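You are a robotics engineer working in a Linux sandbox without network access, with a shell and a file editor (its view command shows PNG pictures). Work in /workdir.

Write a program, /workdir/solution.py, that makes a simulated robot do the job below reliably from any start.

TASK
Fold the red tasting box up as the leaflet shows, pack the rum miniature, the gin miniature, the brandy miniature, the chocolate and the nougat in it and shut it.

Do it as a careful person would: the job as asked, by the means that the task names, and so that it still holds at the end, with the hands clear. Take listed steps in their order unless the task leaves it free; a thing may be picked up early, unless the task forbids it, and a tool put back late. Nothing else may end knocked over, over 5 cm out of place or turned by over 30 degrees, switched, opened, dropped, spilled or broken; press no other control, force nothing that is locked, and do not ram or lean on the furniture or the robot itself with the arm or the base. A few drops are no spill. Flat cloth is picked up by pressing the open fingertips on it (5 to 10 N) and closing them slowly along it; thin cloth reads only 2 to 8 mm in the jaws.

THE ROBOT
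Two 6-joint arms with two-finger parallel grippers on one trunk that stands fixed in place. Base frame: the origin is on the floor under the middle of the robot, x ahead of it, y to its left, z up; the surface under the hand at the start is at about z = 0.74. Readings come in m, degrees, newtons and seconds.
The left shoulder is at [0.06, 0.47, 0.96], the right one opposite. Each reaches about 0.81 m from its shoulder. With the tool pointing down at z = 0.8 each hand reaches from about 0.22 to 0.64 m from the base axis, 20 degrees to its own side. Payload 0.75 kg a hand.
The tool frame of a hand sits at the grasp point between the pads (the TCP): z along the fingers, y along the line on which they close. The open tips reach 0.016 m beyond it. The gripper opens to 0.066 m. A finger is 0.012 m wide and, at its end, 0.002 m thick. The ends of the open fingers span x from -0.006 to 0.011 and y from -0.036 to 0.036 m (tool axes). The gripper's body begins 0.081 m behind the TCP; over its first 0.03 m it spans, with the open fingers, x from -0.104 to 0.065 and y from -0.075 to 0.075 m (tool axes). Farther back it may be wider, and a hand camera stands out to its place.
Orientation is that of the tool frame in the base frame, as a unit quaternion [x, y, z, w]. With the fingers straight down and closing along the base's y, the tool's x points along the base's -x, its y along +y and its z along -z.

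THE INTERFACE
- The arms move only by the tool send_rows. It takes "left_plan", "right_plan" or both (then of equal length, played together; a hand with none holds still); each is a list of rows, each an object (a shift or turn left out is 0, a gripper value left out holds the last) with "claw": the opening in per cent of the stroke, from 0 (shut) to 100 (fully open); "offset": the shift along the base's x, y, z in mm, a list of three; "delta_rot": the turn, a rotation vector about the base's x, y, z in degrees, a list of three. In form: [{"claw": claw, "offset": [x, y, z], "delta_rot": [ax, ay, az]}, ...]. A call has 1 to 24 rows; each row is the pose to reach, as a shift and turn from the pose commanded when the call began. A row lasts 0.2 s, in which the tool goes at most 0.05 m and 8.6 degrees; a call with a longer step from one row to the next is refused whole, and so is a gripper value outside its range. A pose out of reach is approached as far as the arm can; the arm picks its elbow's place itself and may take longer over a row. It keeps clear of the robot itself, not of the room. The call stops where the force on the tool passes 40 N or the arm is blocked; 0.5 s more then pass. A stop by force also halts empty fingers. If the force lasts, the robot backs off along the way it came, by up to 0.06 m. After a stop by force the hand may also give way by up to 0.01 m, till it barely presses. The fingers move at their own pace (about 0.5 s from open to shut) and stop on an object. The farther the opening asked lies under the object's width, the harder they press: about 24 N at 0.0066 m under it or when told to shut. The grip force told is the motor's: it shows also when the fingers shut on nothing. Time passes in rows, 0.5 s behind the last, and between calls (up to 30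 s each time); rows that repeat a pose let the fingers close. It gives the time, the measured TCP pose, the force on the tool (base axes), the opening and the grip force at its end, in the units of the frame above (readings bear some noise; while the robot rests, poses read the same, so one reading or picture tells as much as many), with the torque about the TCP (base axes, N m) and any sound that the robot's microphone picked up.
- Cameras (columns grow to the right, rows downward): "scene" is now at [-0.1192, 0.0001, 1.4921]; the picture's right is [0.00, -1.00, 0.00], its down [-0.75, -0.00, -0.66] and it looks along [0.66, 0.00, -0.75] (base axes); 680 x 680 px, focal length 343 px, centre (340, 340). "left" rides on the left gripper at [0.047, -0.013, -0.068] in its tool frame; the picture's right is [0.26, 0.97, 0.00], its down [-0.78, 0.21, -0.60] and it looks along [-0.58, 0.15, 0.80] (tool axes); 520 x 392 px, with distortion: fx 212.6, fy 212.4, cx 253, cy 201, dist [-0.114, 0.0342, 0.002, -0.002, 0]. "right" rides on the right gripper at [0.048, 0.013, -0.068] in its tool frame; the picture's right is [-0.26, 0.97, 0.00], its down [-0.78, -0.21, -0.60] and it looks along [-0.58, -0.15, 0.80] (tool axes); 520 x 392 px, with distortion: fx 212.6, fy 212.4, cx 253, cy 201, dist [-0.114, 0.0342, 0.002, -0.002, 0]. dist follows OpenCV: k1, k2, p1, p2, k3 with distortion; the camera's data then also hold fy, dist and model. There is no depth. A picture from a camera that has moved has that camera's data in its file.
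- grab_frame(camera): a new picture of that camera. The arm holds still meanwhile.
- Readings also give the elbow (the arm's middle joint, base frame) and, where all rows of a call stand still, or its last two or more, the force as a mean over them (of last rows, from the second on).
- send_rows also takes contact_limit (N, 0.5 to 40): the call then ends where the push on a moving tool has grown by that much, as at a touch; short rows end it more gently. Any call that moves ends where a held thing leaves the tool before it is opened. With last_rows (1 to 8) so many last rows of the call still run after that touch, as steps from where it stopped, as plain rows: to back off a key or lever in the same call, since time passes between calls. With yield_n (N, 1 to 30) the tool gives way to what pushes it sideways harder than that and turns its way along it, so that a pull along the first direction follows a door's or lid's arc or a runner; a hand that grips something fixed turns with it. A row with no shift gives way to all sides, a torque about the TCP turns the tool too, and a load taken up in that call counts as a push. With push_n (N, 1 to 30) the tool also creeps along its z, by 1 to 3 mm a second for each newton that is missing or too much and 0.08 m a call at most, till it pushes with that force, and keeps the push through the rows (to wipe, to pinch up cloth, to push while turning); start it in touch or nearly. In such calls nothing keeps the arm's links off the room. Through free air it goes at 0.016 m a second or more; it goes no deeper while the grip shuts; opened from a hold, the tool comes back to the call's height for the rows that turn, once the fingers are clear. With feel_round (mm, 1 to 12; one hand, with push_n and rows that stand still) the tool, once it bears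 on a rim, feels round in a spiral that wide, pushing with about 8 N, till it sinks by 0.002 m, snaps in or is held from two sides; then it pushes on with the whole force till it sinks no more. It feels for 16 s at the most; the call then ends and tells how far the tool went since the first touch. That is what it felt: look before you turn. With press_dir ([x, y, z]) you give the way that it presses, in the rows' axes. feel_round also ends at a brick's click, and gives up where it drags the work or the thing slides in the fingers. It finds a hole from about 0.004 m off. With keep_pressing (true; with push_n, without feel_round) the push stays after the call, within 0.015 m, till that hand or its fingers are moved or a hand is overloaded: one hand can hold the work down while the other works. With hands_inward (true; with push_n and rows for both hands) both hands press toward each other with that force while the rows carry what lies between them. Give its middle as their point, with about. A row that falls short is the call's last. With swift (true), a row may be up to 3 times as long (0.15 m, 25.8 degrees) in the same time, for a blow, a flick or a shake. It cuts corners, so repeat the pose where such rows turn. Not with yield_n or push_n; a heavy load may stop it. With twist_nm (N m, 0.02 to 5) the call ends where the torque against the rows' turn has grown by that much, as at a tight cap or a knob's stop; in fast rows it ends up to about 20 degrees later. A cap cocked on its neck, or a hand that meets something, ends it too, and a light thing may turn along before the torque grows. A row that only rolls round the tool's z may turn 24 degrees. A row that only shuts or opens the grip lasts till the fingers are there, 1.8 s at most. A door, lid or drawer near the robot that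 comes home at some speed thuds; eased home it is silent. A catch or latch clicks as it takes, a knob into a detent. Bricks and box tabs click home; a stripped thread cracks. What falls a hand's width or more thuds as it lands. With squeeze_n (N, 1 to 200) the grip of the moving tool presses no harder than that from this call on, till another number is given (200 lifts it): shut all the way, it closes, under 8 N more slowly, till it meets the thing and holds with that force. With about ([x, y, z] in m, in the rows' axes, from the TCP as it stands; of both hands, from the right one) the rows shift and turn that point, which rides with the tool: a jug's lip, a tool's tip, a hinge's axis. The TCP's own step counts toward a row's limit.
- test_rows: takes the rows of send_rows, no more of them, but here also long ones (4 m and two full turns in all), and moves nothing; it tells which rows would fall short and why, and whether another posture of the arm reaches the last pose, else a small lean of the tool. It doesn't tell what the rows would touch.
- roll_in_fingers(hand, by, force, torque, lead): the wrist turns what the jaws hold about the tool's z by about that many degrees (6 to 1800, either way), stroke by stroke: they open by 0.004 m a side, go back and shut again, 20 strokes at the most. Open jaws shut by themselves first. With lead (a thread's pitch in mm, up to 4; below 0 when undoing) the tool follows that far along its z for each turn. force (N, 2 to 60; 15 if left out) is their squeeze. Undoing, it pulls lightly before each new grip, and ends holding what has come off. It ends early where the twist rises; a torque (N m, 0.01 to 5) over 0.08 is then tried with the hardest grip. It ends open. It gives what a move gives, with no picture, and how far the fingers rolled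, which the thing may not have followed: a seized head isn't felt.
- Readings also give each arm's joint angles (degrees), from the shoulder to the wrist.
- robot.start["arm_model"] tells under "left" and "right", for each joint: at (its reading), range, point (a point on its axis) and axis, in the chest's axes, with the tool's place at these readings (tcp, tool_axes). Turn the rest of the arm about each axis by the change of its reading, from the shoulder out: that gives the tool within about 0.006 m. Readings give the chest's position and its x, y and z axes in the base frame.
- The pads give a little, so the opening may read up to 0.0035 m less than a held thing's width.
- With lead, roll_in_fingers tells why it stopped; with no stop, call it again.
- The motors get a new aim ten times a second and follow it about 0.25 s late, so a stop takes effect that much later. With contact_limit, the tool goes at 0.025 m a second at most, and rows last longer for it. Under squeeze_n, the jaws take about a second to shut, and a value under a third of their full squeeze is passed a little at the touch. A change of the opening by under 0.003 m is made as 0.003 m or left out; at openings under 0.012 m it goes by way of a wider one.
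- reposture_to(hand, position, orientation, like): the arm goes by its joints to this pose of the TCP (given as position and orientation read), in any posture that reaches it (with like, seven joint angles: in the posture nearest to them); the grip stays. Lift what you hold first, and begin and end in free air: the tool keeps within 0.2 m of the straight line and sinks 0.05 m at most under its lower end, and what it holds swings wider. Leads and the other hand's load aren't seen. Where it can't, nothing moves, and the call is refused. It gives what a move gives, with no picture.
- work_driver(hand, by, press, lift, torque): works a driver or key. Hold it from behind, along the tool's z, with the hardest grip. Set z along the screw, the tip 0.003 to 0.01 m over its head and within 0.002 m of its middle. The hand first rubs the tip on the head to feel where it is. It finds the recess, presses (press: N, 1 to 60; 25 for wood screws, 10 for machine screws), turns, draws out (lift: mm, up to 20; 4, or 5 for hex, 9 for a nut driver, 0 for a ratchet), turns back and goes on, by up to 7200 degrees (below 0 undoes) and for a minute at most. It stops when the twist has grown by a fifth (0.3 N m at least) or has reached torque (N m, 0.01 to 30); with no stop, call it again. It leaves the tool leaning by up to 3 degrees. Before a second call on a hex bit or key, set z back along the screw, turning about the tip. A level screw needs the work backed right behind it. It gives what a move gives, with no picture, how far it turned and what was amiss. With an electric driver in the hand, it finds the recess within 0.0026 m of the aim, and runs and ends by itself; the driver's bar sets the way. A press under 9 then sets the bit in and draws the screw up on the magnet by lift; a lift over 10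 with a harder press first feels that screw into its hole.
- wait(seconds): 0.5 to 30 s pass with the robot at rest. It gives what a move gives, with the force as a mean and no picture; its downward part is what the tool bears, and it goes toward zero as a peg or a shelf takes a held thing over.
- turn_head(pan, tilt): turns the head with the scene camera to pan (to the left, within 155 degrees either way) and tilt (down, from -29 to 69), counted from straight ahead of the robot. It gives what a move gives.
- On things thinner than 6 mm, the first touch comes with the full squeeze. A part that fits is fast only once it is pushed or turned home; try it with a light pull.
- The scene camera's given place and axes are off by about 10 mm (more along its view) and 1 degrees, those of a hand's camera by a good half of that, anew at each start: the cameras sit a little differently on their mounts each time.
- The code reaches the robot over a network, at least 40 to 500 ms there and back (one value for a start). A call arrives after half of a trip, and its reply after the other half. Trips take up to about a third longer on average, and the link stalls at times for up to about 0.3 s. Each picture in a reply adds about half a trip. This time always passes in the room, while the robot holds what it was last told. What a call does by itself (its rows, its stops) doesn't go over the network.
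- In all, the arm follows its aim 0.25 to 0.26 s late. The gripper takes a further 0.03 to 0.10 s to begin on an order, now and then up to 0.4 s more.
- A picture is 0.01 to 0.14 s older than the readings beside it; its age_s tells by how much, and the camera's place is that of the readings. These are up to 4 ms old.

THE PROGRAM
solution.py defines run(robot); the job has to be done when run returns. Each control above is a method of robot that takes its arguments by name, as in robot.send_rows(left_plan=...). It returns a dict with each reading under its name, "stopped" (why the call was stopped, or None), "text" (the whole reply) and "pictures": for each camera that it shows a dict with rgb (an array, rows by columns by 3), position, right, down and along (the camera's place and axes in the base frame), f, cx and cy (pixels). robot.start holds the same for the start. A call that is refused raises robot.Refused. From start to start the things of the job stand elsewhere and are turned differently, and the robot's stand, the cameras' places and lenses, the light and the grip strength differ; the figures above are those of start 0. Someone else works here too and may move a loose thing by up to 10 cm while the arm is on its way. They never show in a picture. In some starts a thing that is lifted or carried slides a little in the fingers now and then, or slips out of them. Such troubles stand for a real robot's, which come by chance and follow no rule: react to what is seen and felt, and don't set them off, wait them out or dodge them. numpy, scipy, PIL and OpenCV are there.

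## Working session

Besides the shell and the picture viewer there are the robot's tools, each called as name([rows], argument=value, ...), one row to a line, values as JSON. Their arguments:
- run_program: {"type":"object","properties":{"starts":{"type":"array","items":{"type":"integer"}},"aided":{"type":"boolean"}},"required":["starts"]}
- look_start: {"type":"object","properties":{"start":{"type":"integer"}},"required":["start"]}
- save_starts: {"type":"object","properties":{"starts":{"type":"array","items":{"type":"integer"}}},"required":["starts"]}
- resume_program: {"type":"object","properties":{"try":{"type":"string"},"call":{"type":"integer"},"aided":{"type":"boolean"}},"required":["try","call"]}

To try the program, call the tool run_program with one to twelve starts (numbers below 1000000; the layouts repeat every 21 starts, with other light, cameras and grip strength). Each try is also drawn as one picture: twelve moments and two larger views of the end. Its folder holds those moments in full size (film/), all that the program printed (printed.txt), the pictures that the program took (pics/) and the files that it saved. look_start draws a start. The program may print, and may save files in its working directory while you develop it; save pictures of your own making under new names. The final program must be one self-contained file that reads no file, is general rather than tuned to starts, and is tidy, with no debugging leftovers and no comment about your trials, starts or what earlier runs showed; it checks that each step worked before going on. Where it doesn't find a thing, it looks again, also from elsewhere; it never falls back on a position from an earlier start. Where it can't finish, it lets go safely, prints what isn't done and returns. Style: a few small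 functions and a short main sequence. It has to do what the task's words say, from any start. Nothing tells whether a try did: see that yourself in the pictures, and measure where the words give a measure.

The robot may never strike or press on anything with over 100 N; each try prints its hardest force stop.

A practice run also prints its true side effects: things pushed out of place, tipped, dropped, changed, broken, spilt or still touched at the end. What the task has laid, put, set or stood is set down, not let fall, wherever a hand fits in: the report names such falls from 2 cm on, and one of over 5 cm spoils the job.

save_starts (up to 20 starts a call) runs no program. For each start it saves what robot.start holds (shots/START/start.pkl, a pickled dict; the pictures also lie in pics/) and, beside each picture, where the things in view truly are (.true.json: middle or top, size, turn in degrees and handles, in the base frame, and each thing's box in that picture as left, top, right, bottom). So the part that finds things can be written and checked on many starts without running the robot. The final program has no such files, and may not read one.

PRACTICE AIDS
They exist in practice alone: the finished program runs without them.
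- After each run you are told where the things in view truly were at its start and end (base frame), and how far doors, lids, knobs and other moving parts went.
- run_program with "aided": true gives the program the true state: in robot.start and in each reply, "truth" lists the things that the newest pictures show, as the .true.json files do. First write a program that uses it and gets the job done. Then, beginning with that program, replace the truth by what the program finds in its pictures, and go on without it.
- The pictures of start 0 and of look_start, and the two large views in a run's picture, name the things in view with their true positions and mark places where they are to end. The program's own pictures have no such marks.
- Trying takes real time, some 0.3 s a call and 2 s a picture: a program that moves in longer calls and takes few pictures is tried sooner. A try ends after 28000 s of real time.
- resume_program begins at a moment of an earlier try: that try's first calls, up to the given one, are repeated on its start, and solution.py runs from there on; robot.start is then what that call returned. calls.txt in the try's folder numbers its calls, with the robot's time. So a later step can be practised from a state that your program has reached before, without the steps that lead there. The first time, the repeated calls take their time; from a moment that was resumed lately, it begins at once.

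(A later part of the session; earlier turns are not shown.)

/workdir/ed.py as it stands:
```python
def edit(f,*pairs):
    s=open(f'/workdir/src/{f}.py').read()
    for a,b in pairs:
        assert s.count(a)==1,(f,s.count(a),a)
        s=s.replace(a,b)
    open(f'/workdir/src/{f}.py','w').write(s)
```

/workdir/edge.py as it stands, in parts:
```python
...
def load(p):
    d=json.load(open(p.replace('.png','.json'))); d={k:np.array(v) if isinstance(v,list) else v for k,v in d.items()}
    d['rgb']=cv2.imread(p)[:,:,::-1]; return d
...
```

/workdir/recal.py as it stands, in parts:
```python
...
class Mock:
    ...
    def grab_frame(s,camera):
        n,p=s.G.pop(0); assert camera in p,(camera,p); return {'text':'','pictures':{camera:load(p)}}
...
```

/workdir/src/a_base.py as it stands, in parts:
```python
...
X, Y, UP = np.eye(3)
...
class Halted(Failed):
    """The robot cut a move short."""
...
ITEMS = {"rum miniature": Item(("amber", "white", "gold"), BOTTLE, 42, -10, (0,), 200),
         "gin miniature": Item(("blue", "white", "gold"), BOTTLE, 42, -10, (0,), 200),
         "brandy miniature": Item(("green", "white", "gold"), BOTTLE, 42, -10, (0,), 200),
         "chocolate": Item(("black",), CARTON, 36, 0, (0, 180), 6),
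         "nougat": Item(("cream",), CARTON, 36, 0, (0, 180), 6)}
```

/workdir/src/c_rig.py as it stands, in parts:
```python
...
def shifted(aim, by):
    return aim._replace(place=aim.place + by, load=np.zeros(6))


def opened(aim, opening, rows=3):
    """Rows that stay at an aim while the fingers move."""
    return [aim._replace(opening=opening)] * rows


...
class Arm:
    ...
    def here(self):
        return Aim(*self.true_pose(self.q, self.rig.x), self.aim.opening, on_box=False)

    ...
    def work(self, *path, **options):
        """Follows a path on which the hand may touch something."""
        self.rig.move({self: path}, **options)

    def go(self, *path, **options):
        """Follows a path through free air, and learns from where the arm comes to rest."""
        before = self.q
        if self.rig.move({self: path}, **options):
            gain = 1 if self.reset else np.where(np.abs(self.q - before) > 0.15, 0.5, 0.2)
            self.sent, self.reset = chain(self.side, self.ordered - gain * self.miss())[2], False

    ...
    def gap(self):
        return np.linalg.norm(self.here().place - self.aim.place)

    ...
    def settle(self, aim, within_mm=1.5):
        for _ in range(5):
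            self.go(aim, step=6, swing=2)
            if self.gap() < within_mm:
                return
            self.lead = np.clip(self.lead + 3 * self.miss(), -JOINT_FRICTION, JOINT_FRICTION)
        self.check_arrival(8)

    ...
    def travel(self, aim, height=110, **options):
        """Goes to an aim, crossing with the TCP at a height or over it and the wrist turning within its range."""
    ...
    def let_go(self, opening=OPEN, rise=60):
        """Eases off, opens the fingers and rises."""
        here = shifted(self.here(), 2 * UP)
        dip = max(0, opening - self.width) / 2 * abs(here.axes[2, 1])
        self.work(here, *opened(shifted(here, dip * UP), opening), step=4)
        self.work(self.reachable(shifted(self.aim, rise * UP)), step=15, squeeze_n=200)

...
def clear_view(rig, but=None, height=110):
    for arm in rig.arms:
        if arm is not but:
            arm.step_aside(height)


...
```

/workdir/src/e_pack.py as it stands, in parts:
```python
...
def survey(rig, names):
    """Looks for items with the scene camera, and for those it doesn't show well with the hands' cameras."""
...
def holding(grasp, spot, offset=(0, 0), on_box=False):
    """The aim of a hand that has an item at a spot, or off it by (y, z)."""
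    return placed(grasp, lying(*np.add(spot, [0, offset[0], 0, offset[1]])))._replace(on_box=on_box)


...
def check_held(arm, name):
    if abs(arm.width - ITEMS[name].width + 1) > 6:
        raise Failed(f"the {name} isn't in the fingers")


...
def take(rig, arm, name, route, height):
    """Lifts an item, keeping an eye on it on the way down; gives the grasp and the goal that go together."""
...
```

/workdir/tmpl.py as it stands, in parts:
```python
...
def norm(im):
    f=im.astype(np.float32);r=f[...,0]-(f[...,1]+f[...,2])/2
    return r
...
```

```bash
cd /workdir && cat mk; cat src/dev.py; python3 slips.py 090 | tail -20; python3 slips.py 091 | tail -20
```

```text
#!/bin/sh
# ./mk [python lines appended] builds the dev version; ./mk final builds the clean one
cd /workdir
cat src/a_base.py src/b_see.py src/c_rig.py src/d_fold.py src/e_pack.py > solution.py
if [ "$1" != final ]; then cat src/dev.py >> solution.py; for l in "$@"; do echo "$l" >> solution.py; done; fi
python3 -m py_compile solution.py


# ================= DEV ONLY
import pickle, sys, glob, os, time, traceback
np.set_printoptions(precision=1, suppress=True, linewidth=220)
TN = {"left side":"near side","right side":"far side","left front ear":"near front ear","right front ear":"far front ear","left back ear":"near back ear","right back ear":"far back ear","front wall":"front","wall top":"rim","inner wall":"inner","back wall":"back","lid":"lid","lid flap":"flap","left lid wing":"near wing","right lid wing":"far wing"}
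SHORT = {n: "".join(w[0] for w in n.split()) if " " in n else n[:2] for n in BOX_STATE[3:]}
class D: T = [0, 0]; n = 0; truth = {}; fresh = set(); log = []; shots = 0; f = None; resume = None; stop_after = None; rig = None; t0 = time.time()
def note(*a):
    if D.f is None: D.f = open("trace.txt", "w")
    print(*a, file=D.f, flush=True)
def absorb(rig, reply):
    if "truth" not in reply: return
    D.fresh = set()
    for t in reply["truth"]:
        n = t["name"].replace("red tasting ", "").replace("box ", ""); n = TN.get(n, n)
        if rig.flip < 0 and n in SHORT: n = n.replace("near", "N").replace("far", "near").replace("N", "far")
        D.truth[n] = t; D.fresh.add(n)
def true_spot(rig, n):
    t = D.truth.get(n)
    if not t: return np.full(4, np.nan)
    yaw = t["yaw"] + (90 if "mini" in n else 0)
    if rig.flip < 0: yaw = 180 - yaw if n == "box" else -yaw
    return np.array([t["centre"][0]*1000, t["centre"][1]*1000*rig.flip, wrapped(yaw), t["centre"][2]*1000 - 740])
def true_angles():
    return " ".join(f"{SHORT[n]}{t['now']:.0f}" for n in SHORT if n in D.fresh for t in [D.truth[n]] if abs(t["now"]) > 0.5)
def callers():
    f, out = sys._getframe(2), []
    while f:
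        n = f.f_code.co_name
        if n not in ("move", "_call", "<genexpr>", "<listcomp>", "run", "_run", "look", "_look", "_follow", "<module>", "<lambda>", "_sight", "go_on") and f.f_globals is globals(): out.append(n)
        f = f.f_back
    return "<".join(out[:3])
_call0 = Rig.call
def _call(self, control, **k):
    t = time.time(); reply = _call0(self, control, **k); D.T[control == 'grab_frame'] += time.time() - t; D.n += 1; absorb(self, reply)
    if control == "grab_frame": return reply
    o, R = lying(*self.box[:3]); s = ""
    for arm in self.arms:
        if arm.name + "_plan" in k or (control == "wait" and np.any(arm.aim.load)):
            h = arm.here(); F = np.array(reply[arm.name + "_wrist_force"]) * [1, self.flip, 1]
            s += f" {'LR'[arm is self.right]}{np.round((h.place + h.axes @ TIP - o) @ R).astype(int)} e{np.round((h.place - arm.aim.place) @ R).astype(int)} F{np.round(F @ R).astype(int)} w{arm.width:.1f} g{arm.grip:.0f}"
    odd = [l[:130] for l in reply["text"].split("\n") if "out of reach" in l or "heard" in l or "stopped in" in l]
    b = true_spot(self, "box")
    note(D.n, callers(), re.sub(r"\[ +", "[", re.sub(" +", " ", s)), "|", true_angles(), f"| {b[0]:.0f} {b[1]:.0f} {b[2]:.0f}", D.truth.get("box", {}).get("tilt") or "", *(["!!"] + odd if odd else []))
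    D.log.append((D.n, callers(), {k_: v for k_, v in reply.items() if k_ != "pictures"}, self.x.copy(), {a.name: (tuple(a.aim), a.sent) for a in self.arms}))
    return reply
Rig.call = _call
_fit0 = Rig.fit
def _fit(self, views, reaches, arm=None):
    shares = _fit0(self, views, reaches, arm)
    for k, (pic, eye) in enumerate(views): _show(self, pic, eye, arm, k, shares[k])
    return shares
def _show(self, pic, eye, arm, k, share):
    e = eye(self.x); pts, tan = box_edges(self.box, e); u = project(pic, pts); al = project(pic, pts + 0.1*tan) - u
    nrm = al[:, ::-1] * [-1, 1] / np.linalg.norm(al, axis=1)[:, None]; vis = visible_edges(pic, self.box, e, u, nrm)
    off = np.where(vis, find_edges(redness(pic.rgb, 7 if arm else 3), u, nrm, 4, 18), np.nan); ok = np.abs(off) < 1
    im = np.ascontiguousarray(np.uint8(pic.rgb[:, :, ::-1]))
    if not arm:
        c = np.clip(np.nanmean(u, 0).astype(int), 135, 540); im = cv2.resize(im[c[1]-98:c[1]+98, c[0]-130:c[0]+130], None, fx=2, fy=2, interpolation=cv2.INTER_CUBIC); u = (u - c + [130.5, 98.5])*2 - 0.5
    for a, o, v in zip(u, ok, vis):
        if v and np.isfinite(a[0]) and abs(a).max() < 2000: cv2.circle(im, tuple((a*16).astype(int).tolist()), 10, (0,255,0) if o else (255,128,0), -1, cv2.LINE_AA, 4)
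    cv2.imwrite(f"{D.n:04d}_{'LR'[arm is self.right] if arm else 's'}{k or ''}.jpg", im if not arm else im[::-1, ::-1])
    b = true_spot(self, "box")
    errs = " ".join(f"{SHORT[n]}{self.angle(n):.0f}" + (f"/{D.truth[n]['now']:.0f}" if n in D.fresh else "") for n in SHORT if abs(self.angle(n)) > 1 or n in D.fresh and abs(D.truth[n]["now"]) > 1)
    note(D.n, "FIT", "LR"[arm is self.right] if arm else "s", f"{ok.sum()}/{np.isfinite(off).sum()}", f"{share:.2f}", "box", self.box[:3], "err", self.box[:3] - b[:3], errs, self.x[arm.part] if arm else self.x[-6:])
Rig.fit = _fit
_sight0 = sight
def sight(rig, arm, name, spot, *a):
    try: s = _sight0(rig, arm, name, spot, *a)
    except Failed: note(D.n, "SIGHT none", name, spot, "true", true_spot(rig, name)); raise
    note(D.n, "SIGHT", name, s, "moved", s[:3] - spot[:3], "err", (s - true_spot(rig, name))[:3], f"score {D.score:.2f} tilt", D.truth.get(name, {}).get("tilt"))
    return s
_mi = match_item
def match_item(*a):
    r = _mi(*a); D.score = r[1]; return r
_survey0 = survey
def survey(rig, names):
    _survey0(rig, names)
    note(D.n, "SURVEY", *[f"{n[:4]} {rig.spots[n][:3]} err {(rig.spots[n] - true_spot(rig, n))[:2]}" for n in names])
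_Fi = Failed.__init__
def _fi(self, *a):
    _Fi(self, *a)
    if "too short" not in str(a) or "room" not in callers(): note(D.n, "FAILED", callers(), *a)
Failed.__init__ = _fi
D.faults = []
def inject(name, nth=1):
    """raise Halted after the nth return of a function"""
    f, count = globals()[name], [0]
    def g(*a, **k):
        r = f(*a, **k); count[0] += 1
        if count[0] == nth: raise Halted("INJECTED after " + name)
        return r
    globals()[name] = g
def weak(nth):
    f, count = press_tabs, [0]
    def g(rig, arm, presser, newtons):
        count[0] += 1
        if count[0] <= nth: raise Halted("INJECTED no press")
        return f(rig, arm, presser, newtons)
    globals()["press_tabs"] = g
def high(by=20):
    f, count = tuck_flap, [0]
    def g(rig):
        count[0] += 1
        if count[0] == 1: rig.right.sent = (rig.right.sent[0] - [0, 0, by], rig.right.sent[1])
        return f(rig)
    globals()["tuck_flap"] = g
def stuck():
    f, count = press_lid_home, [0]
    def g(rig):
        count[0] += 1
        if count[0] > 1: return f(rig)
        rig.right.work(on_corner(66, 100, down=2), on_corner(80, 106, down=2), step=6); rig.wait(5)
        rig.right.work(on_corner(62, 81), on_corner(60, 70, gap=2), step=6)
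        rig.left.work(behind_back(30), shifted(behind_back(120), 100 * UP))
        return 0
    globals()["press_lid_home"] = g
def checkpoint(rig, k):
    arms = [{n: tuple(v) if n == "aim" else v for n, v in a.__dict__.items() if n != "rig"} for a in rig.arms]
    pickle.dump(({n: v for n, v in rig.__dict__.items() if n not in ("robot", "arms", "left", "right")}, arms, D.n, D.truth), open(f"ck{k}.pkl", "wb"))
def restore(robot, path):
    d, arms, D.n, D.truth = pickle.load(open(path, "rb")); rig = Rig.__new__(Rig); rig.__dict__.update(d); rig.robot = robot; rig.arms = []
    for a in arms:
        arm = Arm.__new__(Arm); arm.__dict__.update(a); arm.rig = rig; arm.aim = Aim(*arm.aim); rig.arms.append(arm)
    rig.left, rig.right = rig.arms[::rig.flip]
    return rig
def _run(robot):
    k0, marks = 0, []
    if D.resume:
        here = np.array(robot.start["left_position"] + robot.start["right_position"]); k0 = D.resume[1]
        def gap(p):
            d, arms = pickle.load(open(p, "rb"))[:2]
            return np.abs(np.concatenate([(a["told"][0]*[1, d["flip"], 1] + [0, 0, 740])/1000 for a in arms]) - here).sum()
        rig = restore(robot, min([p for r in D.resume[0] for p in glob.glob(f"/workdir/runs/{r:03d}_*/ck{k0}.pkl")], key=gap))
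    else: rig = Rig(robot)
    absorb(rig, robot.start)
    if D.faults:
        fault = D.faults[int(1e4 * abs(robot.start["left_position"][0] + robot.start["right_position"][1] * 3)) % len(D.faults)]; print(fault); exec(fault)
    try:
        for k, (job, step) in list(enumerate(STEPS))[k0:]:
            checkpoint(rig, k); note("=====", k, job, "call", D.n, "flip", rig.flip); marks.append(f"{k}@{D.n}")
            if D.stop_after is not None and k > D.stop_after: break
            attempt(rig, step)
        else: print("DONE")
    except (Failed, robot.Refused) as e: print("FAILED", job, D.n, str(e)[:110]); note("ENDED", e)
    except Exception: print(traceback.format_exc()[-600:])
    print(*marks, true_angles(), f"real {time.time() - D.t0:.0f}s (moves {D.T[0]:.0f} pics {D.T[1]:.0f})")
    pickle.dump(D.log, open("log.pkl", "wb"))
run = _run
   55 go<lift<take noug LOST
   714 go<travel<carry choc d[-7.5  4.7 -0.6] tilt 0->0
090_start50
   9
   carries
   581 go<travel<carry rum  d[ 2.2  0.4 -1.2] tilt 1->18
   582 go<travel<carry rum  d[ 0.9 -2.8 -2.5] tilt 18->2
090_start51
   11
   carries
   110 go<travel<carry choc d[ 1.1 -2.3  1.6] tilt 0->37
   111 go<travel<carry choc d[-1.6  2.   2.4] tilt 37->0
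   728 go<travel<carry noug d[0.8 0.6 1.3] tilt 1->5
090_start52
   9
   carries
   44 go<travel<carry bran d[-2.7  0.5 -1.3] tilt 1->14
   45 go<travel<carry bran d[ 0.1 -2.  -0.2] tilt 14->1
090_start54 9 carries
090_start57 8 carries
091_start58
   10
   carries
   63 go<travel<carry rum  d[ 1.1 -2.  -0.3] tilt 1->19
   64 go<travel<carry rum  d[-1.5  1.3  0.6] tilt 19->1
091_start60
   12
   carries
   687 go<travel<carry choc d[-4.3 -7.5 -0.3] tilt 0->0
091_start63
   11
   carries
   63 go<travel<carry choc d[ 0.2 -2.5  4.4] tilt 1->0
   618 go<travel<carry rum  d[ 1.4 -0.4  0.1] tilt 0->4
   739 go<travel<carry choc d[-5.  -0.4  1.3] tilt 1->1
091_start73
   10
   carries
   44 go<travel<carry bran d[-2.5  1.4 -1.3] tilt 1->14
   45 go<travel<carry bran d[-1.2 -2.2 -0.3] tilt 14->1
```

```bash
cd /workdir && cat > solution.py <<'E'
def run(robot):
    print(robot.start["text"])
    print(robot.start.get("truth"))
    robot.grab_frame(camera="right")
    robot.grab_frame(camera="scene")
E
```

```text
(no output)
```

resume_program(try="092_start1006", call=565, aided=true)

```text
start 1006: the program ran to its end; ended at 1369 s after 2 calls; force stops 0; side effects: flask rum is still touched; picture: runs/093_start1006/film.png
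truly, at the start (base frame, m): red tasting box middle [0.399, -0.024, 0.741], turned -4.0 degrees; rum miniature middle [0.287, -0.279, 0.75], turned 180.0 degrees; red tasting box inside top [0.399, -0.022, 0.743], turned -4.0 degrees; gin miniature middle [0.404, -0.297, 0.75], turned -104.0 degrees; brandy miniature middle [0.397, -0.482, 0.75], turned -76.0 degrees; chocolate middle [0.364, 0.359, 0.749], turned -86.0 degrees; nougat middle [0.636, 0.298, 0.749], turned -16.0 degrees; red tasting box left back ear middle [0.281, 0.086, 0.741], turned to 0.0 degrees (shut 90.0, open 0.0); red tasting box back wall middle [0.406, 0.077, 0.741], turned to -0.0 degrees (shut 90.0, open 0.0); red tasting box left lid wing middle [0.299, 0.184, 0.741], turned to 0.0 degrees (shut 90.0, open 0.0); red tasting box inner wall middle [0.386, -0.178, 0.741], turned to 0.0 degrees (shut 90.0, open 0.0); red tasting box lid middle [0.414, 0.172, 0.741], turned to 0.0 degrees (shut 90.0, open 0.0); red tasting box wall top middle [0.389, -0.152, 0.741], turned to -0.0 degrees (shut 90.0, open 0.0); red tasting box left side middle [0.273, -0.014, 0.741], turned to 0.0 degrees (shut 90.0, open 0.0); red tasting box front wall middle [0.391, -0.124, 0.741], turned to -0.0 degrees (shut 90.0, open 0.0); red tasting box lid flap middle [0.421, 0.263, 0.741], turned to 0.0 degrees (shut 90.0, open 0.0)
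truly, at the end (base frame, m): red tasting box middle [0.393, 0.025, 0.741], turned 1.0 degrees; rum miniature middle [0.451, 0.019, 0.82], turned 0.0 degrees; red tasting box inside top [0.393, 0.027, 0.743], turned 1.0 degrees; gin miniature middle [0.507, -0.427, 0.75], turned 0.0 degrees; brandy miniature middle [0.397, -0.482, 0.75], turned -76.0 degrees; chocolate middle [0.326, 0.423, 0.749], turned -90.0 degrees; nougat middle [0.397, 0.425, 0.749], turned -90.0 degrees; red tasting box right side middle [0.495, 0.027, 0.766], turned to 89.6 degrees (shut 90.0, open 0.0); red tasting box wall top middle [0.394, -0.048, 0.789], turned to 92.2 degrees (shut 90.0, open 0.0); red tasting box inner wall middle [0.394, -0.045, 0.766], turned to 87.0 degrees (shut 90.0, open 0.0); red tasting box front wall middle [0.394, -0.052, 0.766], turned to 89.4 degrees (shut 90.0, open 0.0); red tasting box right back ear middle [0.467, 0.1, 0.766], turned to 87.9 degrees (shut 90.0, open 0.0); red tasting box back wall middle [0.392, 0.12, 0.758], turned to 41.9 degrees (shut 90.0, open 0.0); red tasting box left side middle [0.291, 0.024, 0.766], turned to 89.6 degrees (shut 90.0, open 0.0); red tasting box left back ear middle [0.317, 0.098, 0.766], turned to 87.6 degrees (shut 90.0, open 0.0); red tasting box right lid wing middle [0.49, 0.182, 0.837], turned to 82.9 degrees (shut 90.0, open 0.0)
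truly, parts that move: red tasting box left back ear turns from 90 (shut) to 0 (open) degrees: 0 at the start, -5.1 to 149.6 on the way, 87.6 at the end; red tasting box back wall turns from 90 (shut) to 0 (open) degrees: -0 at the start, -1.7 to 90.5 on the way, 41.9 at the end; red tasting box left lid wing turns from 90 (shut) to 0 (open) degrees: 0 at the start, 0 to 137.1 on the way, 80 at the end; red tasting box inner wall turns from 90 (shut) to 0 (open) degrees: 0 at the start, 0 to 126.1 on the way, 87 at the end; red tasting box lid turns from 90 (shut) to 0 (open) degrees: 0 at the start, 0 to 1.7 on the way, 0.2 at the end; red tasting box wall top turns from 90 (shut) to 0 (open) degrees: -0 at the start, -0.2 to 93.7 on the way, 92.2 at the end; red tasting box left side turns from 90 (shut) to 0 (open) degrees: 0 at the start, 0 to 138 on the way, 89.6 at the end; red tasting box front wall turns from 90 (shut) to 0 (open) degrees: -0 at the start, -0.5 to 90.6 on the way, 89.4 at the end
e', 'top': [0.393, 0.027, 0.743], 'size': [0.176, 0.116], 'yaw': 1.0}, {'name': 'gin miniature', 'centre': [0.507, -0.427, 0.75], 'size': [0.042, 0.093, 0.02], 'yaw': 0.0, 'tilt': 0, 'foot_top_z': [0.74, 0.76]}, {'name': 'brandy miniature', 'centre': [0.397, -0.482, 0.75], 'size': [0.042, 0.093, 0.02], 'yaw': -76.0, 'tilt': 0, 'foot_top_z': [0.74, 0.76]}, {'name': 'chocolate', 'centre': [0.326, 0.423, 0.749], 'size': [0.085, 0.036, 0.019], 'yaw': -90.0, 'tilt': 0, 'foot_top_z': [0.74, 0.759]}, {'name': 'nougat', 'centre': [0.397, 0.425, 0.749], 'size': [0.085, 0.036, 0.019], 'yaw': -90.0, 'tilt': 0, 'foot_top_z': [0.74, 0.759]}, {'name': 'red tasting box right side', 'centre': [0.495, 0.027, 0.766], 'moves': 'turns', 'axis': [0.01, -1.0, 0.0], 'pivot': [0.494, 0.027, 0.741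], 'now': 89.6, 'shut_open': [90.0, 0.0]}, {'name': 'red tasting box right front ear', 'centre': [0.466, -0.047, 0.766], 'handles': [[0.444, -0.048, 0.762]], 'moves': 'turns', 'axis': [-0.01, 0.0, -1.0], 'pivot': [0.496, -0.047, 0.766], 'now': 89.6, 'shut_open': [90.0, 0.0]}, {'name': 'red tasting box wall top', 'centre': [0.394, -0.048, 0.789], 'moves': 'turns', 'axis': [-1.0, -0.01, 0.0], 'pivot': [0.394, -0.052, 0.789], 'now': 92.2, 'shut_open': [90.0, 0.0]}, {'name': 'red tasting box inner wall', 'centre': [0.394, -0.045, 0.766], 'handles': [[0.394, -0.044, 0.75]], 'moves': 'turns', 'axis': [-1.0, -0.01, 0.0], 'pivot': [0.394, -0.045, 0.789], 'now': 87.0, 'shut_open': [90.0, 0.0]}, {'name': 'red tasting box front wall', 'centre': [0.394, -0.052, 0.766], 'moves': 'turns', 'axis': [-1.0, -0.01, 0.0], 'pivot': [0.394, -0.051, 0.741], 'now': 89.4, 'shut_open': [90.0, 0.0]}, {'name': 'red tasting box right back ear', 'centre': [0.467, 0.1, 0.766], 'handles': [[0.446, 0.101, 0.762]], 'moves': 'turns', 'axis': [0.01, 0.0, 1.0], 'pivot': [0.494, 0.1, 0.766], 'now': 87.9, 'shut_open': [90.0, 0.0]}, {'name': 'red tasting box back wall', 'centre': [0.392, 0.12, 0.758], 'moves': 'turns', 'axis': [1.0, 0.01, 0.0], 'pivot': [0.392, 0.102, 0.741], 'now': 41.9, 'shut_open': [90.0, 0.0]}, {'name': 'red tasting box left front ear', 'centre': [0.322, -0.049, 0.766], 'handles': [[0.344, -0.049, 0.756]], 'moves': 'turns', 'axis': [-0.01, 0.0, 1.0], 'pivot': [0.292, -0.049, 0.766], 'now': 89.6, 'shut_open': [90.0, 0.0]}, {'name': 'red tasting box left side', 'centre': [0.291, 0.024, 0.766], 'moves': 'turns', 'axis': [-0.01, 1.0, 0.0], 'pivot': [0.291, 0.024, 0.741], 'now': 89.6, 'shut_open': [90.0, 0.0]}]
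```

```bash
cd /workdir && head -c 2500 runs/093_start1006/printed.txt; ./mk final; md5sum solution.py
```

```text
t: 1367.4
left_position: [0.3307, 0.421, 1.0055]
left_orientation: [0.011, 1.0, -0.012, 0.013]
left_wrist_force: [0.8, -0.2, 0.4]
left_wrist_torque: [0.0, 0.03, 0.03]
left_grip_width: 0.0656
left_grasp_force: 0.0
left_joint angles: [9.5, -15.8, 0.0, 117.3, 1.1, 77.0, 8.0]
left_elbow: [0.036, 0.4742, 1.265]
right_position: [0.4525, 0.0009, 0.8289]
right_orientation: [0.72, 0.681, 0.09, -0.098]
right_wrist_force: [-3.5, -4.4, -0.8]
right_wrist_torque: [0.04, -0.03, 0.01]
right_grip_width: 0.0412
right_grasp_force: 24.2
right_joint angles: [46.7, 55.2, 0.0, 46.5, 11.6, 67.6, 136.4]
right_elbow: [0.2521, -0.2659, 1.082]
right joints allow a turn about the tool's z of: [30.0, -310.0]
chest position: [0.0002, 0.0001, 0.96]
chest axes: [[1.0, 0.0, 0.0], [0.0, 1.0, 0.0], [0.0, 0.0, 1.0]]
head pan, tilt: [-5.9, 50.0]
stopped in row 1 (right hand): the force on the tool changed by as much as was asked; the commanded pose now lies on the row's line, as far along as the tool got
[{'name': 'red tasting box', 'centre': [0.393, 0.025, 0.741], 'size': [0.203, 0.153, 0.003], 'yaw': 1.0, 'tilt': 0, 'foot_top_z': [0.74, 0.743]}, {'name': 'rum miniature', 'centre': [0.451, 0.019, 0.82], 'size': [0.042, 0.093, 0.02], 'yaw': 0.0, 'tilt': 2, 'foot_top_z': [0.809, 0.832]}, {'name': 'red tasting box inside', 'top': [0.393, 0.027, 0.743], 'size': [0.176, 0.116], 'yaw': 1.0}, {'name': 'gin miniature', 'centre': [0.507, -0.427, 0.75], 'size': [0.042, 0.093, 0.02], 'yaw': 0.0, 'tilt': 0, 'foot_top_z': [0.74, 0.76]}, {'name': 'brandy miniature', 'centre': [0.397, -0.482, 0.75], 'size': [0.042, 0.093, 0.02], 'yaw': -76.0, 'tilt': 0, 'foot_top_z': [0.74, 0.76]}, {'name': 'chocolate', 'centre':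 [0.326, 0.423, 0.749], 'size': [0.085, 0.036, 0.019], 'yaw': -90.0, 'tilt': 0, 'foot_top_z': [0.74, 0.759]}, {'name': 'nougat', 'centre': [0.397, 0.425, 0.749], 'size': [0.085, 0.036, 0.019], 'yaw': -90.0, 'tilt': 0, 'foot_top_z': [0.74, 0.759]}, {'name': 'red tasting box right side', 'centre': [0.495, 0.027, 0.766], 'moves': 'turns', 'axis': [0.01, -1.0, 0.0], 'pivot': [0.494, 0.027, 0.741], 'now': 89.6, 'shut_open': [90.0, 0.0]}, {'name': 'red tasting box right front ear', 'centre': [0.466, -0.047, 0.766], 'handles': [[0.444, -0.048, 0.762]], 'moves': 'turns', 'axis': [-0.01, 0.0, -1.0], 'pivot': [0.496, -0.047, 0.766], 'now': 89.6, 'shut_open': [90.0, 0.0]}, {'name': 'red tasting box wall top', 'centre': [0.394, -0.048, 0.789], 'moves': 'turns', 'axis': [-1.0, -0.01, 0.0], 'pivot': [0.394, -0.0522203a9fa75a9b8b94cec8bbb91911df  solution.py
```

```bash
cd /workdir
grep -h "FAILED" runs/09[01]_*/trace.txt | cut -d' ' -f2- | cut -c1-110 | sort | uniq -c | sort -rn | head -20
echo; grep -c "out of reach" runs/09[01]_*/trace.txt | grep -v ":0"
echo; grep -h "out of reach" runs/09[01]_*/trace.txt | awk '{print $2}' | sort | uniq -c | sort -rn | head
echo; grep -h "set_down" runs/0[89]*/trace.txt | cut -c1-200 | head -20
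```

```text
      3 FAILED sight<sight<take the gin miniature isn't where it was
      2 FAILED sight<sight<take the rum miniature isn't where it was
      2 FAILED check_held<put<carry the nougat isn't in the fingers
      1 FAILED work<put<carry stopped in row 1 (right hand): the force on the tool passed its limit at 43 N (the readi
      1 FAILED work<prise<fold_up stopped in row 6 (right hand): the force on the tool passed its limit at 40 N (the r
      1 FAILED take<carry<pack_item the chocolate has moved
      1 FAILED sight<sight<take the nougat isn't where it was
      1 FAILED check_held<put<carry the rum miniature isn't in the fingers
      1 FAILED check_held<put<carry the gin miniature isn't in the fingers
      1 FAILED check_held<lift<take the gin miniature isn't in the fingers



628 work<let_go<set_down  R[-48 -20 79] e[1 2 1] F[-1 0 -2] w66.0 g0 | ri80 in99 ba41 ns89 nbe88 nw80 fs89 fbe88 | 392 19 -1 
629 work<let_go<set_down  R[-48 -20 139] e[1 2 0] F[0 1 -3] w66.0 g0 | ri80 in99 ba41 ns89 nbe88 nw80 fs89 fbe88 | 392 19 -1 
739 work<let_go<set_down  L[11 394 62] e[0 0 -2] F[-1 -1 -1] w66.0 g0 | ri81 ba41 fl81 ns89 nbe88 nw80 fs89 fw82 | 392 21 1 
740 work<let_go<set_down  L[12 394 125] e[1 -1 2] F[0 0 -3] w66.0 g0 | ri81 ba41 fl81 ns89 nbe88 nw80 fs89 fw82 | 392 21 1 
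44 work<let_go<set_down  R[-156 -376 12] e[5 -3 3] F[-1 0 -3] w65.9 g0 |  | 330 -185 17 
45 work<let_go<set_down  R[-156 -374 71] e[5 -1 2] F[0 0 -2] w65.9 g0 |  | 330 -185 17 
107 work<let_go<set_down  L[45 431 43] e[0 0 -1] F[0 1 -4] w65.9 g0 |  | 330 -185 17 
108 work<let_go<set_down  L[45 432 104] e[-1 0 1] F[0 1 -3] w65.9 g0 |  | 330 -185 17 
730 work<let_go<set_down  L[-22 41 73] e[0 0 -1] F[-1 3 0] w65.9 g0 | fr89 ri88 in91 ba40 ns89 nbe87 nw80 fs89 fw82 | 382 1 2 
731 work<let_go<set_down  L[-24 42 132] e[-1 1 -2] F[0 0 -3] w65.9 g0 | fr89 ri88 in91 ba40 fl81 ns89 nbe87 nw80 fw82 | 382 1 2 
80 work<let_go<set_down  L[317 437 34] e[3 -3 3] F[-1 -1 -3] w65.6 g0 |  | 395 -125 43 
81 work<let_go<set_down  L[316 439 94] e[2 -1 3] F[-1 0 -2] w65.6 g0 |  | 395 -125 43 
73 work<let_go<set_down  R[-48 -338 64] e[-1 0 1] F[2 0 -2] w65.7 g0 |  | 330 -12 25 
74 work<let_go<set_down  R[-46 -338 124] e[1 -1 1] F[0 0 -2] w65.7 g0 |  | 330 -12 25 
39 work<let_go<set_down  R[-61 -328 59] e[-2 1 -3] F[4 -1 -1] w66.1 g0 |  | 452 -78 33 
40 work<let_go<set_down  R[-59 -330 121] e[0 -1 -1] F[0 -1 -3] w66.1 g0 |  | 452 -78 33 
83 work<let_go<set_down  L[-241 455 34] e[1 -1 0] F[-1 0 -3] w65.7 g0 |  | 455 -156 -16 
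84 work<let_go<set_down  L[-242 457 93] e[-1 1 -2] F[-1 0 -2] w65.7 g0 |  | 455 -156 -16 
761 work<let_go<set_down  L[-81 7 139] e[0 1 1] F[1 -4 -1] w66.1 g0 | fr89 ri90 in90 ba90 li32 fl81 ns89 nbe90 nw80 | 390 9 2 
762 work<let_go<set_down  L[-80 5 199] e[1 -1 1] F[0 0 -3] w65.7 g0 | fr89 ri90 in90 li12 fl81 ns89 nbe88 nw80 fs90 | 390 9 2 
```

```bash
cd /workdir && sed -n 1,200p src/a_base.py
```

```text
"""Folds the red tasting box, packs it and shuts it.

Lengths are in mm, angles in degrees and forces in N; heights count from the table top. The work is laid out for a lid
that lies to the robot's left. Where it lies to the right, readings, pictures and moves pass through a mirror."""
import re
from collections import namedtuple
from contextlib import suppress
from itertools import product

import cv2
import numpy as np
from scipy.ndimage import map_coordinates
from scipy.spatial.transform import Rotation

X, Y, UP = np.eye(3)
TABLE_HEIGHT = 740.0


class Failed(Exception):
    """A step can't be finished."""


class Halted(Failed):
    """The robot cut a move short."""


# ------------------------------------------------------------------------------------------------ geometry
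def sind(angle):
    return np.sin(np.radians(angle))


def cosd(angle):
    return np.cos(np.radians(angle))


def unit(vector):
    return np.asarray(vector, float) / np.linalg.norm(vector)


def turn(vector):
    """The rotation matrix of a rotation vector."""
    return cv2.Rodrigues(np.radians(vector))[0]


def rotvec(matrix):
    return np.degrees(Rotation.from_matrix(matrix).as_rotvec())


def wrapped(angle):
    return (angle + 180) % 360 - 180


def near(a, b, mm, degrees):
    """Whether two places (x, y, yaw, ...) are about the same."""
    return np.hypot(a[0] - b[0], a[1] - b[1]) < mm and abs(wrapped(a[2] - b[2])) < degrees


def frame(z, x=None, y=None):
    """Axes with the given z, and x or y as near to the given direction as can be."""
    z = unit(z)
    y = unit(np.cross(z, x) if y is None else y - z * (y @ z))
    return np.column_stack([np.cross(y, z), y, z])


def leaning(toward, angle):
    """Straight down, tipped by angle toward a level direction."""
    return unit(toward) * sind(angle) - UP * cosd(angle)


def lying(x, y, yaw, z=0.0):
    """The pose (origin, axes) of a thing that lies level."""
    return np.array([x, y, z], float), turn(UP * yaw)


def nudged(pose, error):
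    return pose[0] + error[:3], Rotation.from_rotvec(np.radians(error[3:])).as_matrix() @ pose[1]


# ------------------------------------------------------------------------------------------------ the arms' build
LIMITS = np.array([[-175, 175], [-104, 70], [25, 178], [-175, 175], [-105, 126], [-175, 175]], float)
LINKS = np.array([[0, 0, 0], [59.5, 0, 300], [0, 0, 200], [0, 0, 100], [0, 0, 100], [0, 0, 100]])
WRIST_UP = np.array([0, 0, 0, 0, 9999, 0])
OPEN = 66.0
TIP = np.array([3.2, 0, 15.5])


def shoulder(side):
    return np.array([60, 470 * side, 960 - TABLE_HEIGHT])


def joints(side, place, axes, like=WRIST_UP):
    """Joint angles for a tool pose, in the wrist posture nearest to like; None if the arm is too short."""
    wrist = place - 200 * axes[:, 2] - shoulder(side)
    upper, fore, skew = np.hypot(59.5, 300), 300, np.arctan2(59.5, 300)
    c = (wrist @ wrist - upper ** 2 - fore ** 2) / (2 * upper * fore)
    if abs(c) > 1:
        return None
    bend = np.arccos(c)
    lift = np.arctan2(np.hypot(*wrist[:2]), wrist[2]) - np.arctan2(fore * np.sin(bend), upper + fore * c) - skew
    pan, lift, elbow = np.degrees([np.arctan2(wrist[1], wrist[0]), lift, bend + skew])
    rest = (turn(UP * pan) @ turn(Y * (lift + elbow))).T @ axes
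    postures = np.degrees([[-side * np.arctan2(s * rest[1, 2], s * rest[0, 2]),
                            s * np.arccos(np.clip(rest[2, 2], -1, 1)),
                            -side * np.arctan2(s * rest[2, 1], -s * rest[2, 0])] for s in (1, -1)])
    return np.r_[-side * pan, lift, elbow, min(postures, key=lambda v: np.square(v - like[3:]).sum())]


def chain(side, q):
    """A point on each joint's axis, those axes, and the tool's pose, for joint angles q."""
    place, axes, points, hinges = shoulder(side), np.eye(3), [], []
    for angle, hinge, link in zip(q, (-side * UP, Y, Y, -side * UP, Y, -side * UP), LINKS):
        points.append(place)
        hinges.append(axes @ hinge)
        axes = axes @ turn(hinge * angle)
        place = place + axes @ link
    return np.array(points), np.array(hinges), (place, axes)


def wind_up(side, q, load):
    """Degrees by which the soft joints' aims must lead for the tool to exert load = [force, torque about the TCP]."""
    points, hinges, (place, _) = chain(side, q)
    return ((np.cross(place - points, load[:3]) + load[3:]) * hinges).sum(1) * [0.45, 0.25, 0.22, 0.8, 0.36, 1.5] / 1000


def droop(side, q):
    """Degrees by which each joint sinks under the arm's own weight."""
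    points, hinges, (place, axes) = chain(side, q)
    masses = ((1, 0.3 * points[1] + 0.7 * points[2], 0.8), (2, points[3], 0.85), (4, place - 110 * axes[:, 2], 0.85))
    torque = sum((np.cross(at - points, -9.8 * kg * UP) * hinges).sum(1) * (np.arange(6) <= k) for k, at, kg in masses)
    return torque * [0, 0.125, 0.19, 0.6, 0.2, 0] / 1000


# ------------------------------------------------------------------------------------------------ the things' shapes
BOARD = 3.0
Panel = namedtuple("Panel", "parent crease away outline")


def both_halves(half):
    return half + [(-x, y) for x, y in half[::-1]]


def blank_panels():
    """The flat blank: the origin is the bottom's middle and y runs toward the lid. Outlines go anticlockwise."""
    panels = {
        "bottom": (None, (0, 0), (0, 1), both_halves([(101.5, -76.5), (101.5, 76.5)])),
        "front": ("bottom", (0, -76.5), (0, -1), both_halves([(102.6, -124), (102.6, -76.5)])),
        "rim": ("front", (0, -124), (0, -1), both_halves([(98.5, -131), (99, -124)])),
        "inner": ("rim", (0, -131), (0, -1), both_halves(
            [(38.3, -177.1), (40.3, -180), (71.4, -180), (73.4, -177.1), (95.8, -177.1), (98.5, -131)])),
        "back": ("bottom", (0, 76.5), (0, 1), both_halves([(101, 76.5), (101, 124)])),
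        "lid": ("back", (0, 124), (0, 1), both_halves([(97.3, 124), (97.3, 268.3)])),
        "flap": ("lid", (0, 268.3), (0, 1), both_halves([(92.2, 268.3), (80.3, 307.7)])),
    }
    for s, tag in ((-1, "near "), (1, "far ")):
        for name, parent, crease, away, outline in (
            ("side", "bottom", (101.5, 0), (1, 0), [(101.5, -73.5), (149.3, -73.5), (149.3, 73.5), (101.5, 73.5)]),
            ("front ear", tag + "side", (126, -73.5), (0, -1),
             [(104.8, -132.9), (137.4, -132.9), (147.4, -112.6), (147.4, -73.5), (104.8, -73.5)]),
            ("back ear", tag + "side", (126, 73.5), (0, 1),
             [(104.8, 73.5), (147.4, 73.5), (147.4, 109.1), (137.4, 129.1), (104.8, 129.1)]),
            ("wing", "lid", (97.3, 200), (1, 0), [(97.3, 131.2), (107.6, 134.4), (118.4, 143.8), (127.7, 157.3),
                                                  (136.8, 175.3), (136.8, 245.9), (97.3, 261.4)]),
        ):
            panels[tag + name] = (parent, (s * crease[0], crease[1]), (s * away[0], away[1]),
                                  [(s * x, y) for x, y in outline[::s]])
    return {name: Panel(parent, np.array([*crease, 0.0]), np.array([*away, 0.0]), np.pad(outline, ((0, 0), (0, 1))))
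            for name, (parent, crease, away, outline) in panels.items()}


PANELS = blank_panels()
BOX_STATE = ["x", "y", "yaw"] + list(PANELS)[1:]


def panel_poses(box):
    """For a state of the box, each panel's pose, which carries points of the flat blank into the room."""
    poses = {"bottom": lying(*box[:3], BOARD / 2)}
    for name, angle in zip(BOX_STATE[3:], box[3:]):
        parent, crease, away, _ = PANELS[name]
        origin, axes = poses[parent]
        fold = turn([angle * away[1], -angle * away[0], 0])
        poses[name] = origin + axes @ (crease - fold @ crease), axes @ fold
    return poses


def within(outline, points):
    """Which points lie within a flat outline's convex hull."""
    hull = cv2.convexHull(np.float32(outline[:, :2]))[:, 0]
    sides, to = np.roll(hull, -1, 0) - hull, points[:, None, :2] - hull
    return (sides[:, 0] * to[..., 1] >= sides[:, 1] * to[..., 0]).all(1)


def rim_samples(outline):
    """Points along an outline, the direction it runs in at each, and whether it is a cut edge there."""
    points, runs = [], []
    for a, b in zip(outline, np.roll(outline, -1, 0)):
        n = int(np.linalg.norm(b - a) / 4)
        points += [a + (b - a) * (i + 0.5) / n for i in range(n)]
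        runs += [unit(b - a)] * n
    beyond = points + np.cross(runs, UP)
    return np.array(points), np.array(runs), ~np.any([within(p.outline, beyond) for p in PANELS.values()], axis=0)
```

```bash
cd /workdir && cat > settles.py <<'E'
import sys,glob,re,numpy as np
from collections import Counter
cnt=Counter(); bad=[]
for r in sys.argv[1:]:
  for f in sorted(glob.glob(f'runs/{r}_*/trace.txt')):
    run=[]; 
    def flush():
        global run
        # split a run of settle calls into settles by convergence
        cur=[]
        for n,c,e,l in run:
            cur.append((n,c,e))
            if np.linalg.norm(e)<1.9 or len(cur)==5:
                cnt[len(cur)]+=1
                if len(cur)==5 and np.linalg.norm(e)>2.5: bad.append((f.split('/')[1],cur))
                cur=[]
        run=[]
    for l in open(f):
        p=l.split()
        if len(p)>2 and p[1].startswith('go<settle'):
            e=np.array(re.search(r' e\[([^\]]*)\]',l)[1].split(),float); run.append((int(p[0]),p[1],e,l))
        else: flush()
print(sorted(cnt.items()), len(bad))
for f,cur in sorted(bad,key=lambda b:-np.linalg.norm(b[1][-1][2]))[:25]: print(f,cur[0][0],cur[0][1][10:],*[e.astype(int) for _,_,e in cur])
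E
python3 settles.py 090 091
```

```text
[(1, 1459), (2, 465), (3, 229), (4, 110), (5, 87)] 19
091_start60 638 put [2 1 0] [ 2  1 -2] [ 1  1 -2] [ 1  1 -2] [ 0  1 -4]
090_start42 673 put [0 0 3] [ 0  0 -3] [-3 -2 -2] [-3 -2 -1] [-1 -2  3]
090_start46 624 put [ 3 -2  3] [ 2 -1  2] [ 2 -1  0] [2 0 0] [-2 -1 -3]
091_start55 646 put [ 1 -4  0] [ 1 -2  0] [2 0 1] [ 0 -1 -2] [-1 -2 -3]
090_start57 604 put [-2  1  0] [ 3 -2  1] [ 1 -3 -4] [ 1 -2 -1] [2 0 3]
090_start42 753 put [1 1 2] [ 0  0 -4] [0 1 2] [0 1 3] [1 1 3]
090_start22 709 put [ 2 -1  1] [ 1 -2  1] [2 0 0] [-1 -1 -3] [-2 -1 -2]
090_start28 645 put [-2  2 -1] [-2  1 -1] [-2 -1 -1] [ 2 -1  0] [ 2 -1  2]
090_start42 778 put [ 1 -1  2] [ 0  2 -1] [ 0  2 -2] [ 1  0 -2] [-1  2 -2]
090_start44 686 lift [-1  1 -2] [-3  2 -2] [2 0 2] [2 0 2] [-2  1 -2]
090_start46 678 put [-2 -2 -2] [-1 -1 -2] [ 0  0 -2] [ 0  0 -2] [0 3 0]
091_start41 603 put [1 2 3] [-1  0 -3] [-1 -1 -4] [0 1 2] [1 2 2]
091_start58 685 put [ 2 -2  1] [ 2 -1  0] [ 2 -2 -3] [ 0 -3 -2] [-2 -2 -1]
090_start48 120 put [-4  0 -4] [ 2  0 -1] [ 4 -1  3] [3 0 3] [2 0 2]
090_start48 436 prise [ 0  2 -1] [ 1  1 -2] [ 0  2 -2] [-1  2 -1] [2 0 2]
090_start48 773 put [-2 -3  0] [-2 -2  0] [-2 -2  0] [-2 -2  0] [-2 -2  0]
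090_start52 661 put [-2  2 -1] [-2  0  0] [1 0 3] [1 0 2] [2 0 2]
090_start54 456 astride [0 2 1] [-2 -2  0] [-2 -3  0] [-1 -2  0] [-2 -2  0]
090_start54 675 put [-1  3  2] [-2  1 -1] [-2  0 -1] [1 0 2] [2 0 2]
```

```bash
cd /workdir && python3 - <<'E'
from ed import edit
edit('e_pack',
('''    clear_view(rig, arm, 230)
    with suppress(Failed):
        grasp, goal = take(rig, arm, name, route, max(110, clearance + 50))
        arm.travel(holding(grasp, goal, route.way[0], route.on_box), grasp.place[2] + clearance, step=20)
''','''    clear_view(rig, arm, 230)
    with suppress(Failed):
        grasp, goal = take(rig, arm, name, route, max(110, clearance + 50))
        arm.travel(holding(grasp, goal, route.way[0], route.on_box), grasp.place[2] + clearance, step=20)
'''),
('''            arm.go(shifted(arm.aim, (route.way[0][1] - 20) * UP), step=12)
    set_down(arm)
    survey(rig, [name])
    return False


def set_down(arm):
    """Lowers what a hand still holds till it bears on something, and lets go."""
    if arm.grip > 3 and arm.width > 20 and arm.aim.opening < 10:
        with suppress(Halted):
            arm.work(shifted(arm.here(), (18 - arm.here().place[2]) * UP), step=5, contact_limit=5)
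    arm.let_go()
''','''            arm.go(shifted(arm.aim, (route.way[0][1] - 20) * UP), step=12)
    set_down(arm, clearance)
    survey(rig, [name])
    return False


def set_down(arm, clearance=64):
    """Lets go; an item that the hand still holds goes back to where it was lifted from and is lowered till it bears."""
    if arm.lifted_from and arm.grip > 3 and arm.width > 20 and arm.aim.opening < 10:
        with suppress(Failed):
            arm.travel(shifted(arm.lifted_from, 15 * UP), clearance + 22, step=20)
            arm.settle(shifted(arm.lifted_from, 4 * UP), 3)
        with suppress(Failed):
            while arm.here().place[2] > arm.lifted_from.place[2] + 2 and arm.gap() < 20:
                arm.work(shifted(arm.aim, -5 * UP), step=5)
    arm.let_go()
'''),
('''    check_held(arm, name)
    arm.go(shifted(arm.aim, 20 * UP), step=12)
''','''    check_held(arm, name)
    arm.lifted_from = arm.aim
    arm.go(shifted(arm.aim, 20 * UP), step=12)
'''))
edit('c_rig',('''        self.rig, self.name, self.part = rig, name, part
''','''        self.rig, self.name, self.part, self.lifted_from = rig, name, part, None
'''))
edit('dev',('''def checkpoint(rig, k):
    arms = [{n: tuple(v) if n == "aim" else v''','''def in_put(*which):
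    """raise Halted at the nth check_held within put, once for each (name, n)"""
    f, count, todo = check_held, {}, set(which)
    def g(arm, name):
        f(arm, name)
        if sys._getframe(1).f_code.co_name == "put" and sys._getframe(1).f_locals["route"].on_box:
            count[name] = count.get(name, 0) + 1
            if (name[:3], count[name]) in todo: todo.remove((name[:3], count[name])); arm.aim = arm.here(); raise Halted("INJECTED in put " + name)
    globals()["check_held"] = g
def checkpoint(rig, k):
    arms = [{n: tuple(v) if n == "aim" else None if n == "lifted_from" else v'''),
('''    if D.faults:
''','''    if D.faults and abs(robot.start["left_position"][0] - D.spare) > 1e-3:
'''),
('D.faults = []','D.faults, D.spare = [], 9'))
E
cat runs/092_start1006/pics/000_left.json | head -c 600; echo; ls runs/092_start1006/pics | head -5; grep -n "ITEMS\b" -A8 src/a_base.py | head -30
```

```text
{"position": [0.2905, 0.0869, 1.0537], "right": [-0.2527, 0.9673, 0.019], "down": [0.7836, 0.1931, 0.5904], "along": [0.5674, 0.1641, -0.8069], "f": 212.6, "cx": 253.0, "cy": 201.0, "fy": 212.4, "dist": [-0.114, 0.0342, 0.002, -0.002, 0], "model": "radial", "age_s": 0.028}
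000_left.json
000_left.png
000_right.json
000_right.png
000_scene.json
215:ITEMS = {"rum miniature": Item(("amber", "white", "gold"), BOTTLE, 42, -10, (0,), 200),
216-         "gin miniature": Item(("blue", "white", "gold"), BOTTLE, 42, -10, (0,), 200),
217-         "brandy miniature": Item(("green", "white", "gold"), BOTTLE, 42, -10, (0,), 200),
218-         "chocolate": Item(("black",), CARTON, 36, 0, (0, 180), 6),
219-         "nougat": Item(("cream",), CARTON, 36, 0, (0, 180), 6)}
```

save_starts(starts=[1006])

```text
shots/1006: start.pkl, pics/000_scene.true.json, pics/000_right.true.json, pics/000_left.true.json
```

```bash
cd /workdir && python3 - <<'E'
from ed import edit
edit('e_pack',
('''def set_down(arm, clearance=64):
    """Lets go; an item that the hand still holds goes back to where it was lifted from and is lowered till it bears."""
    if arm.lifted_from and arm.grip > 3 and arm.width > 20 and arm.aim.opening < 10:
        with suppress(Failed):
            arm.travel(shifted(arm.lifted_from, 15 * UP), clearance + 22, step=20)
            arm.settle(shifted(arm.lifted_from, 4 * UP), 3)
        with suppress(Failed):
            while arm.here().place[2] > arm.lifted_from.place[2] + 2 and arm.gap() < 20:
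                arm.work(shifted(arm.aim, -5 * UP), step=5)
    arm.let_go()
''','''def set_down(arm, clearance):
    """Lets go; an item that the hand still holds goes back to where it was lifted from and is lowered till it bears."""
    source, arm.lifted_from = arm.lifted_from, None
    if source and arm.width > 20:
        with suppress(Failed):
            arm.travel(shifted(source, 15 * UP), clearance + 22, step=20)
        with suppress(Failed):
            while arm.here().place[2] > source.place[2] + 1 and arm.gap() < 25:
                arm.work(shifted(arm.aim, -4 * UP), step=4)
    arm.let_go()
'''),
('''    arm.work(*opened(arm.aim, ITEMS[name].width + 7))
''','''    arm.lifted_from = None
    arm.work(*opened(arm.aim, ITEMS[name].width + 7))
'''),
('''            set_down(arm)
    for arm in 2''','''            set_down(arm, 170)
    for arm in 2'''))
import pickle
print(pickle.load(open('shots/1006/start.pkl','rb'))['left_position'])
E
./mk 'D.faults=["in_put((\"rum\",2),(\"cho\",3))","in_put((\"gin\",3),(\"nou\",2))","in_put((\"bra\",4),(\"rum\",1))"]' "D.spare=$(python3 -c "import pickle;print(pickle.load(open('shots/1006/start.pkl','rb'))['left_position'][0])")"; tail -3 solution.py
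```

```text
[0.3383, 0.1013, 0.9871]
run = _run
D.faults=["in_put((\"rum\",2),(\"cho\",3))","in_put((\"gin\",3),(\"nou\",2))","in_put((\"bra\",4),(\"rum\",1))"]
D.spare=0.3383
```

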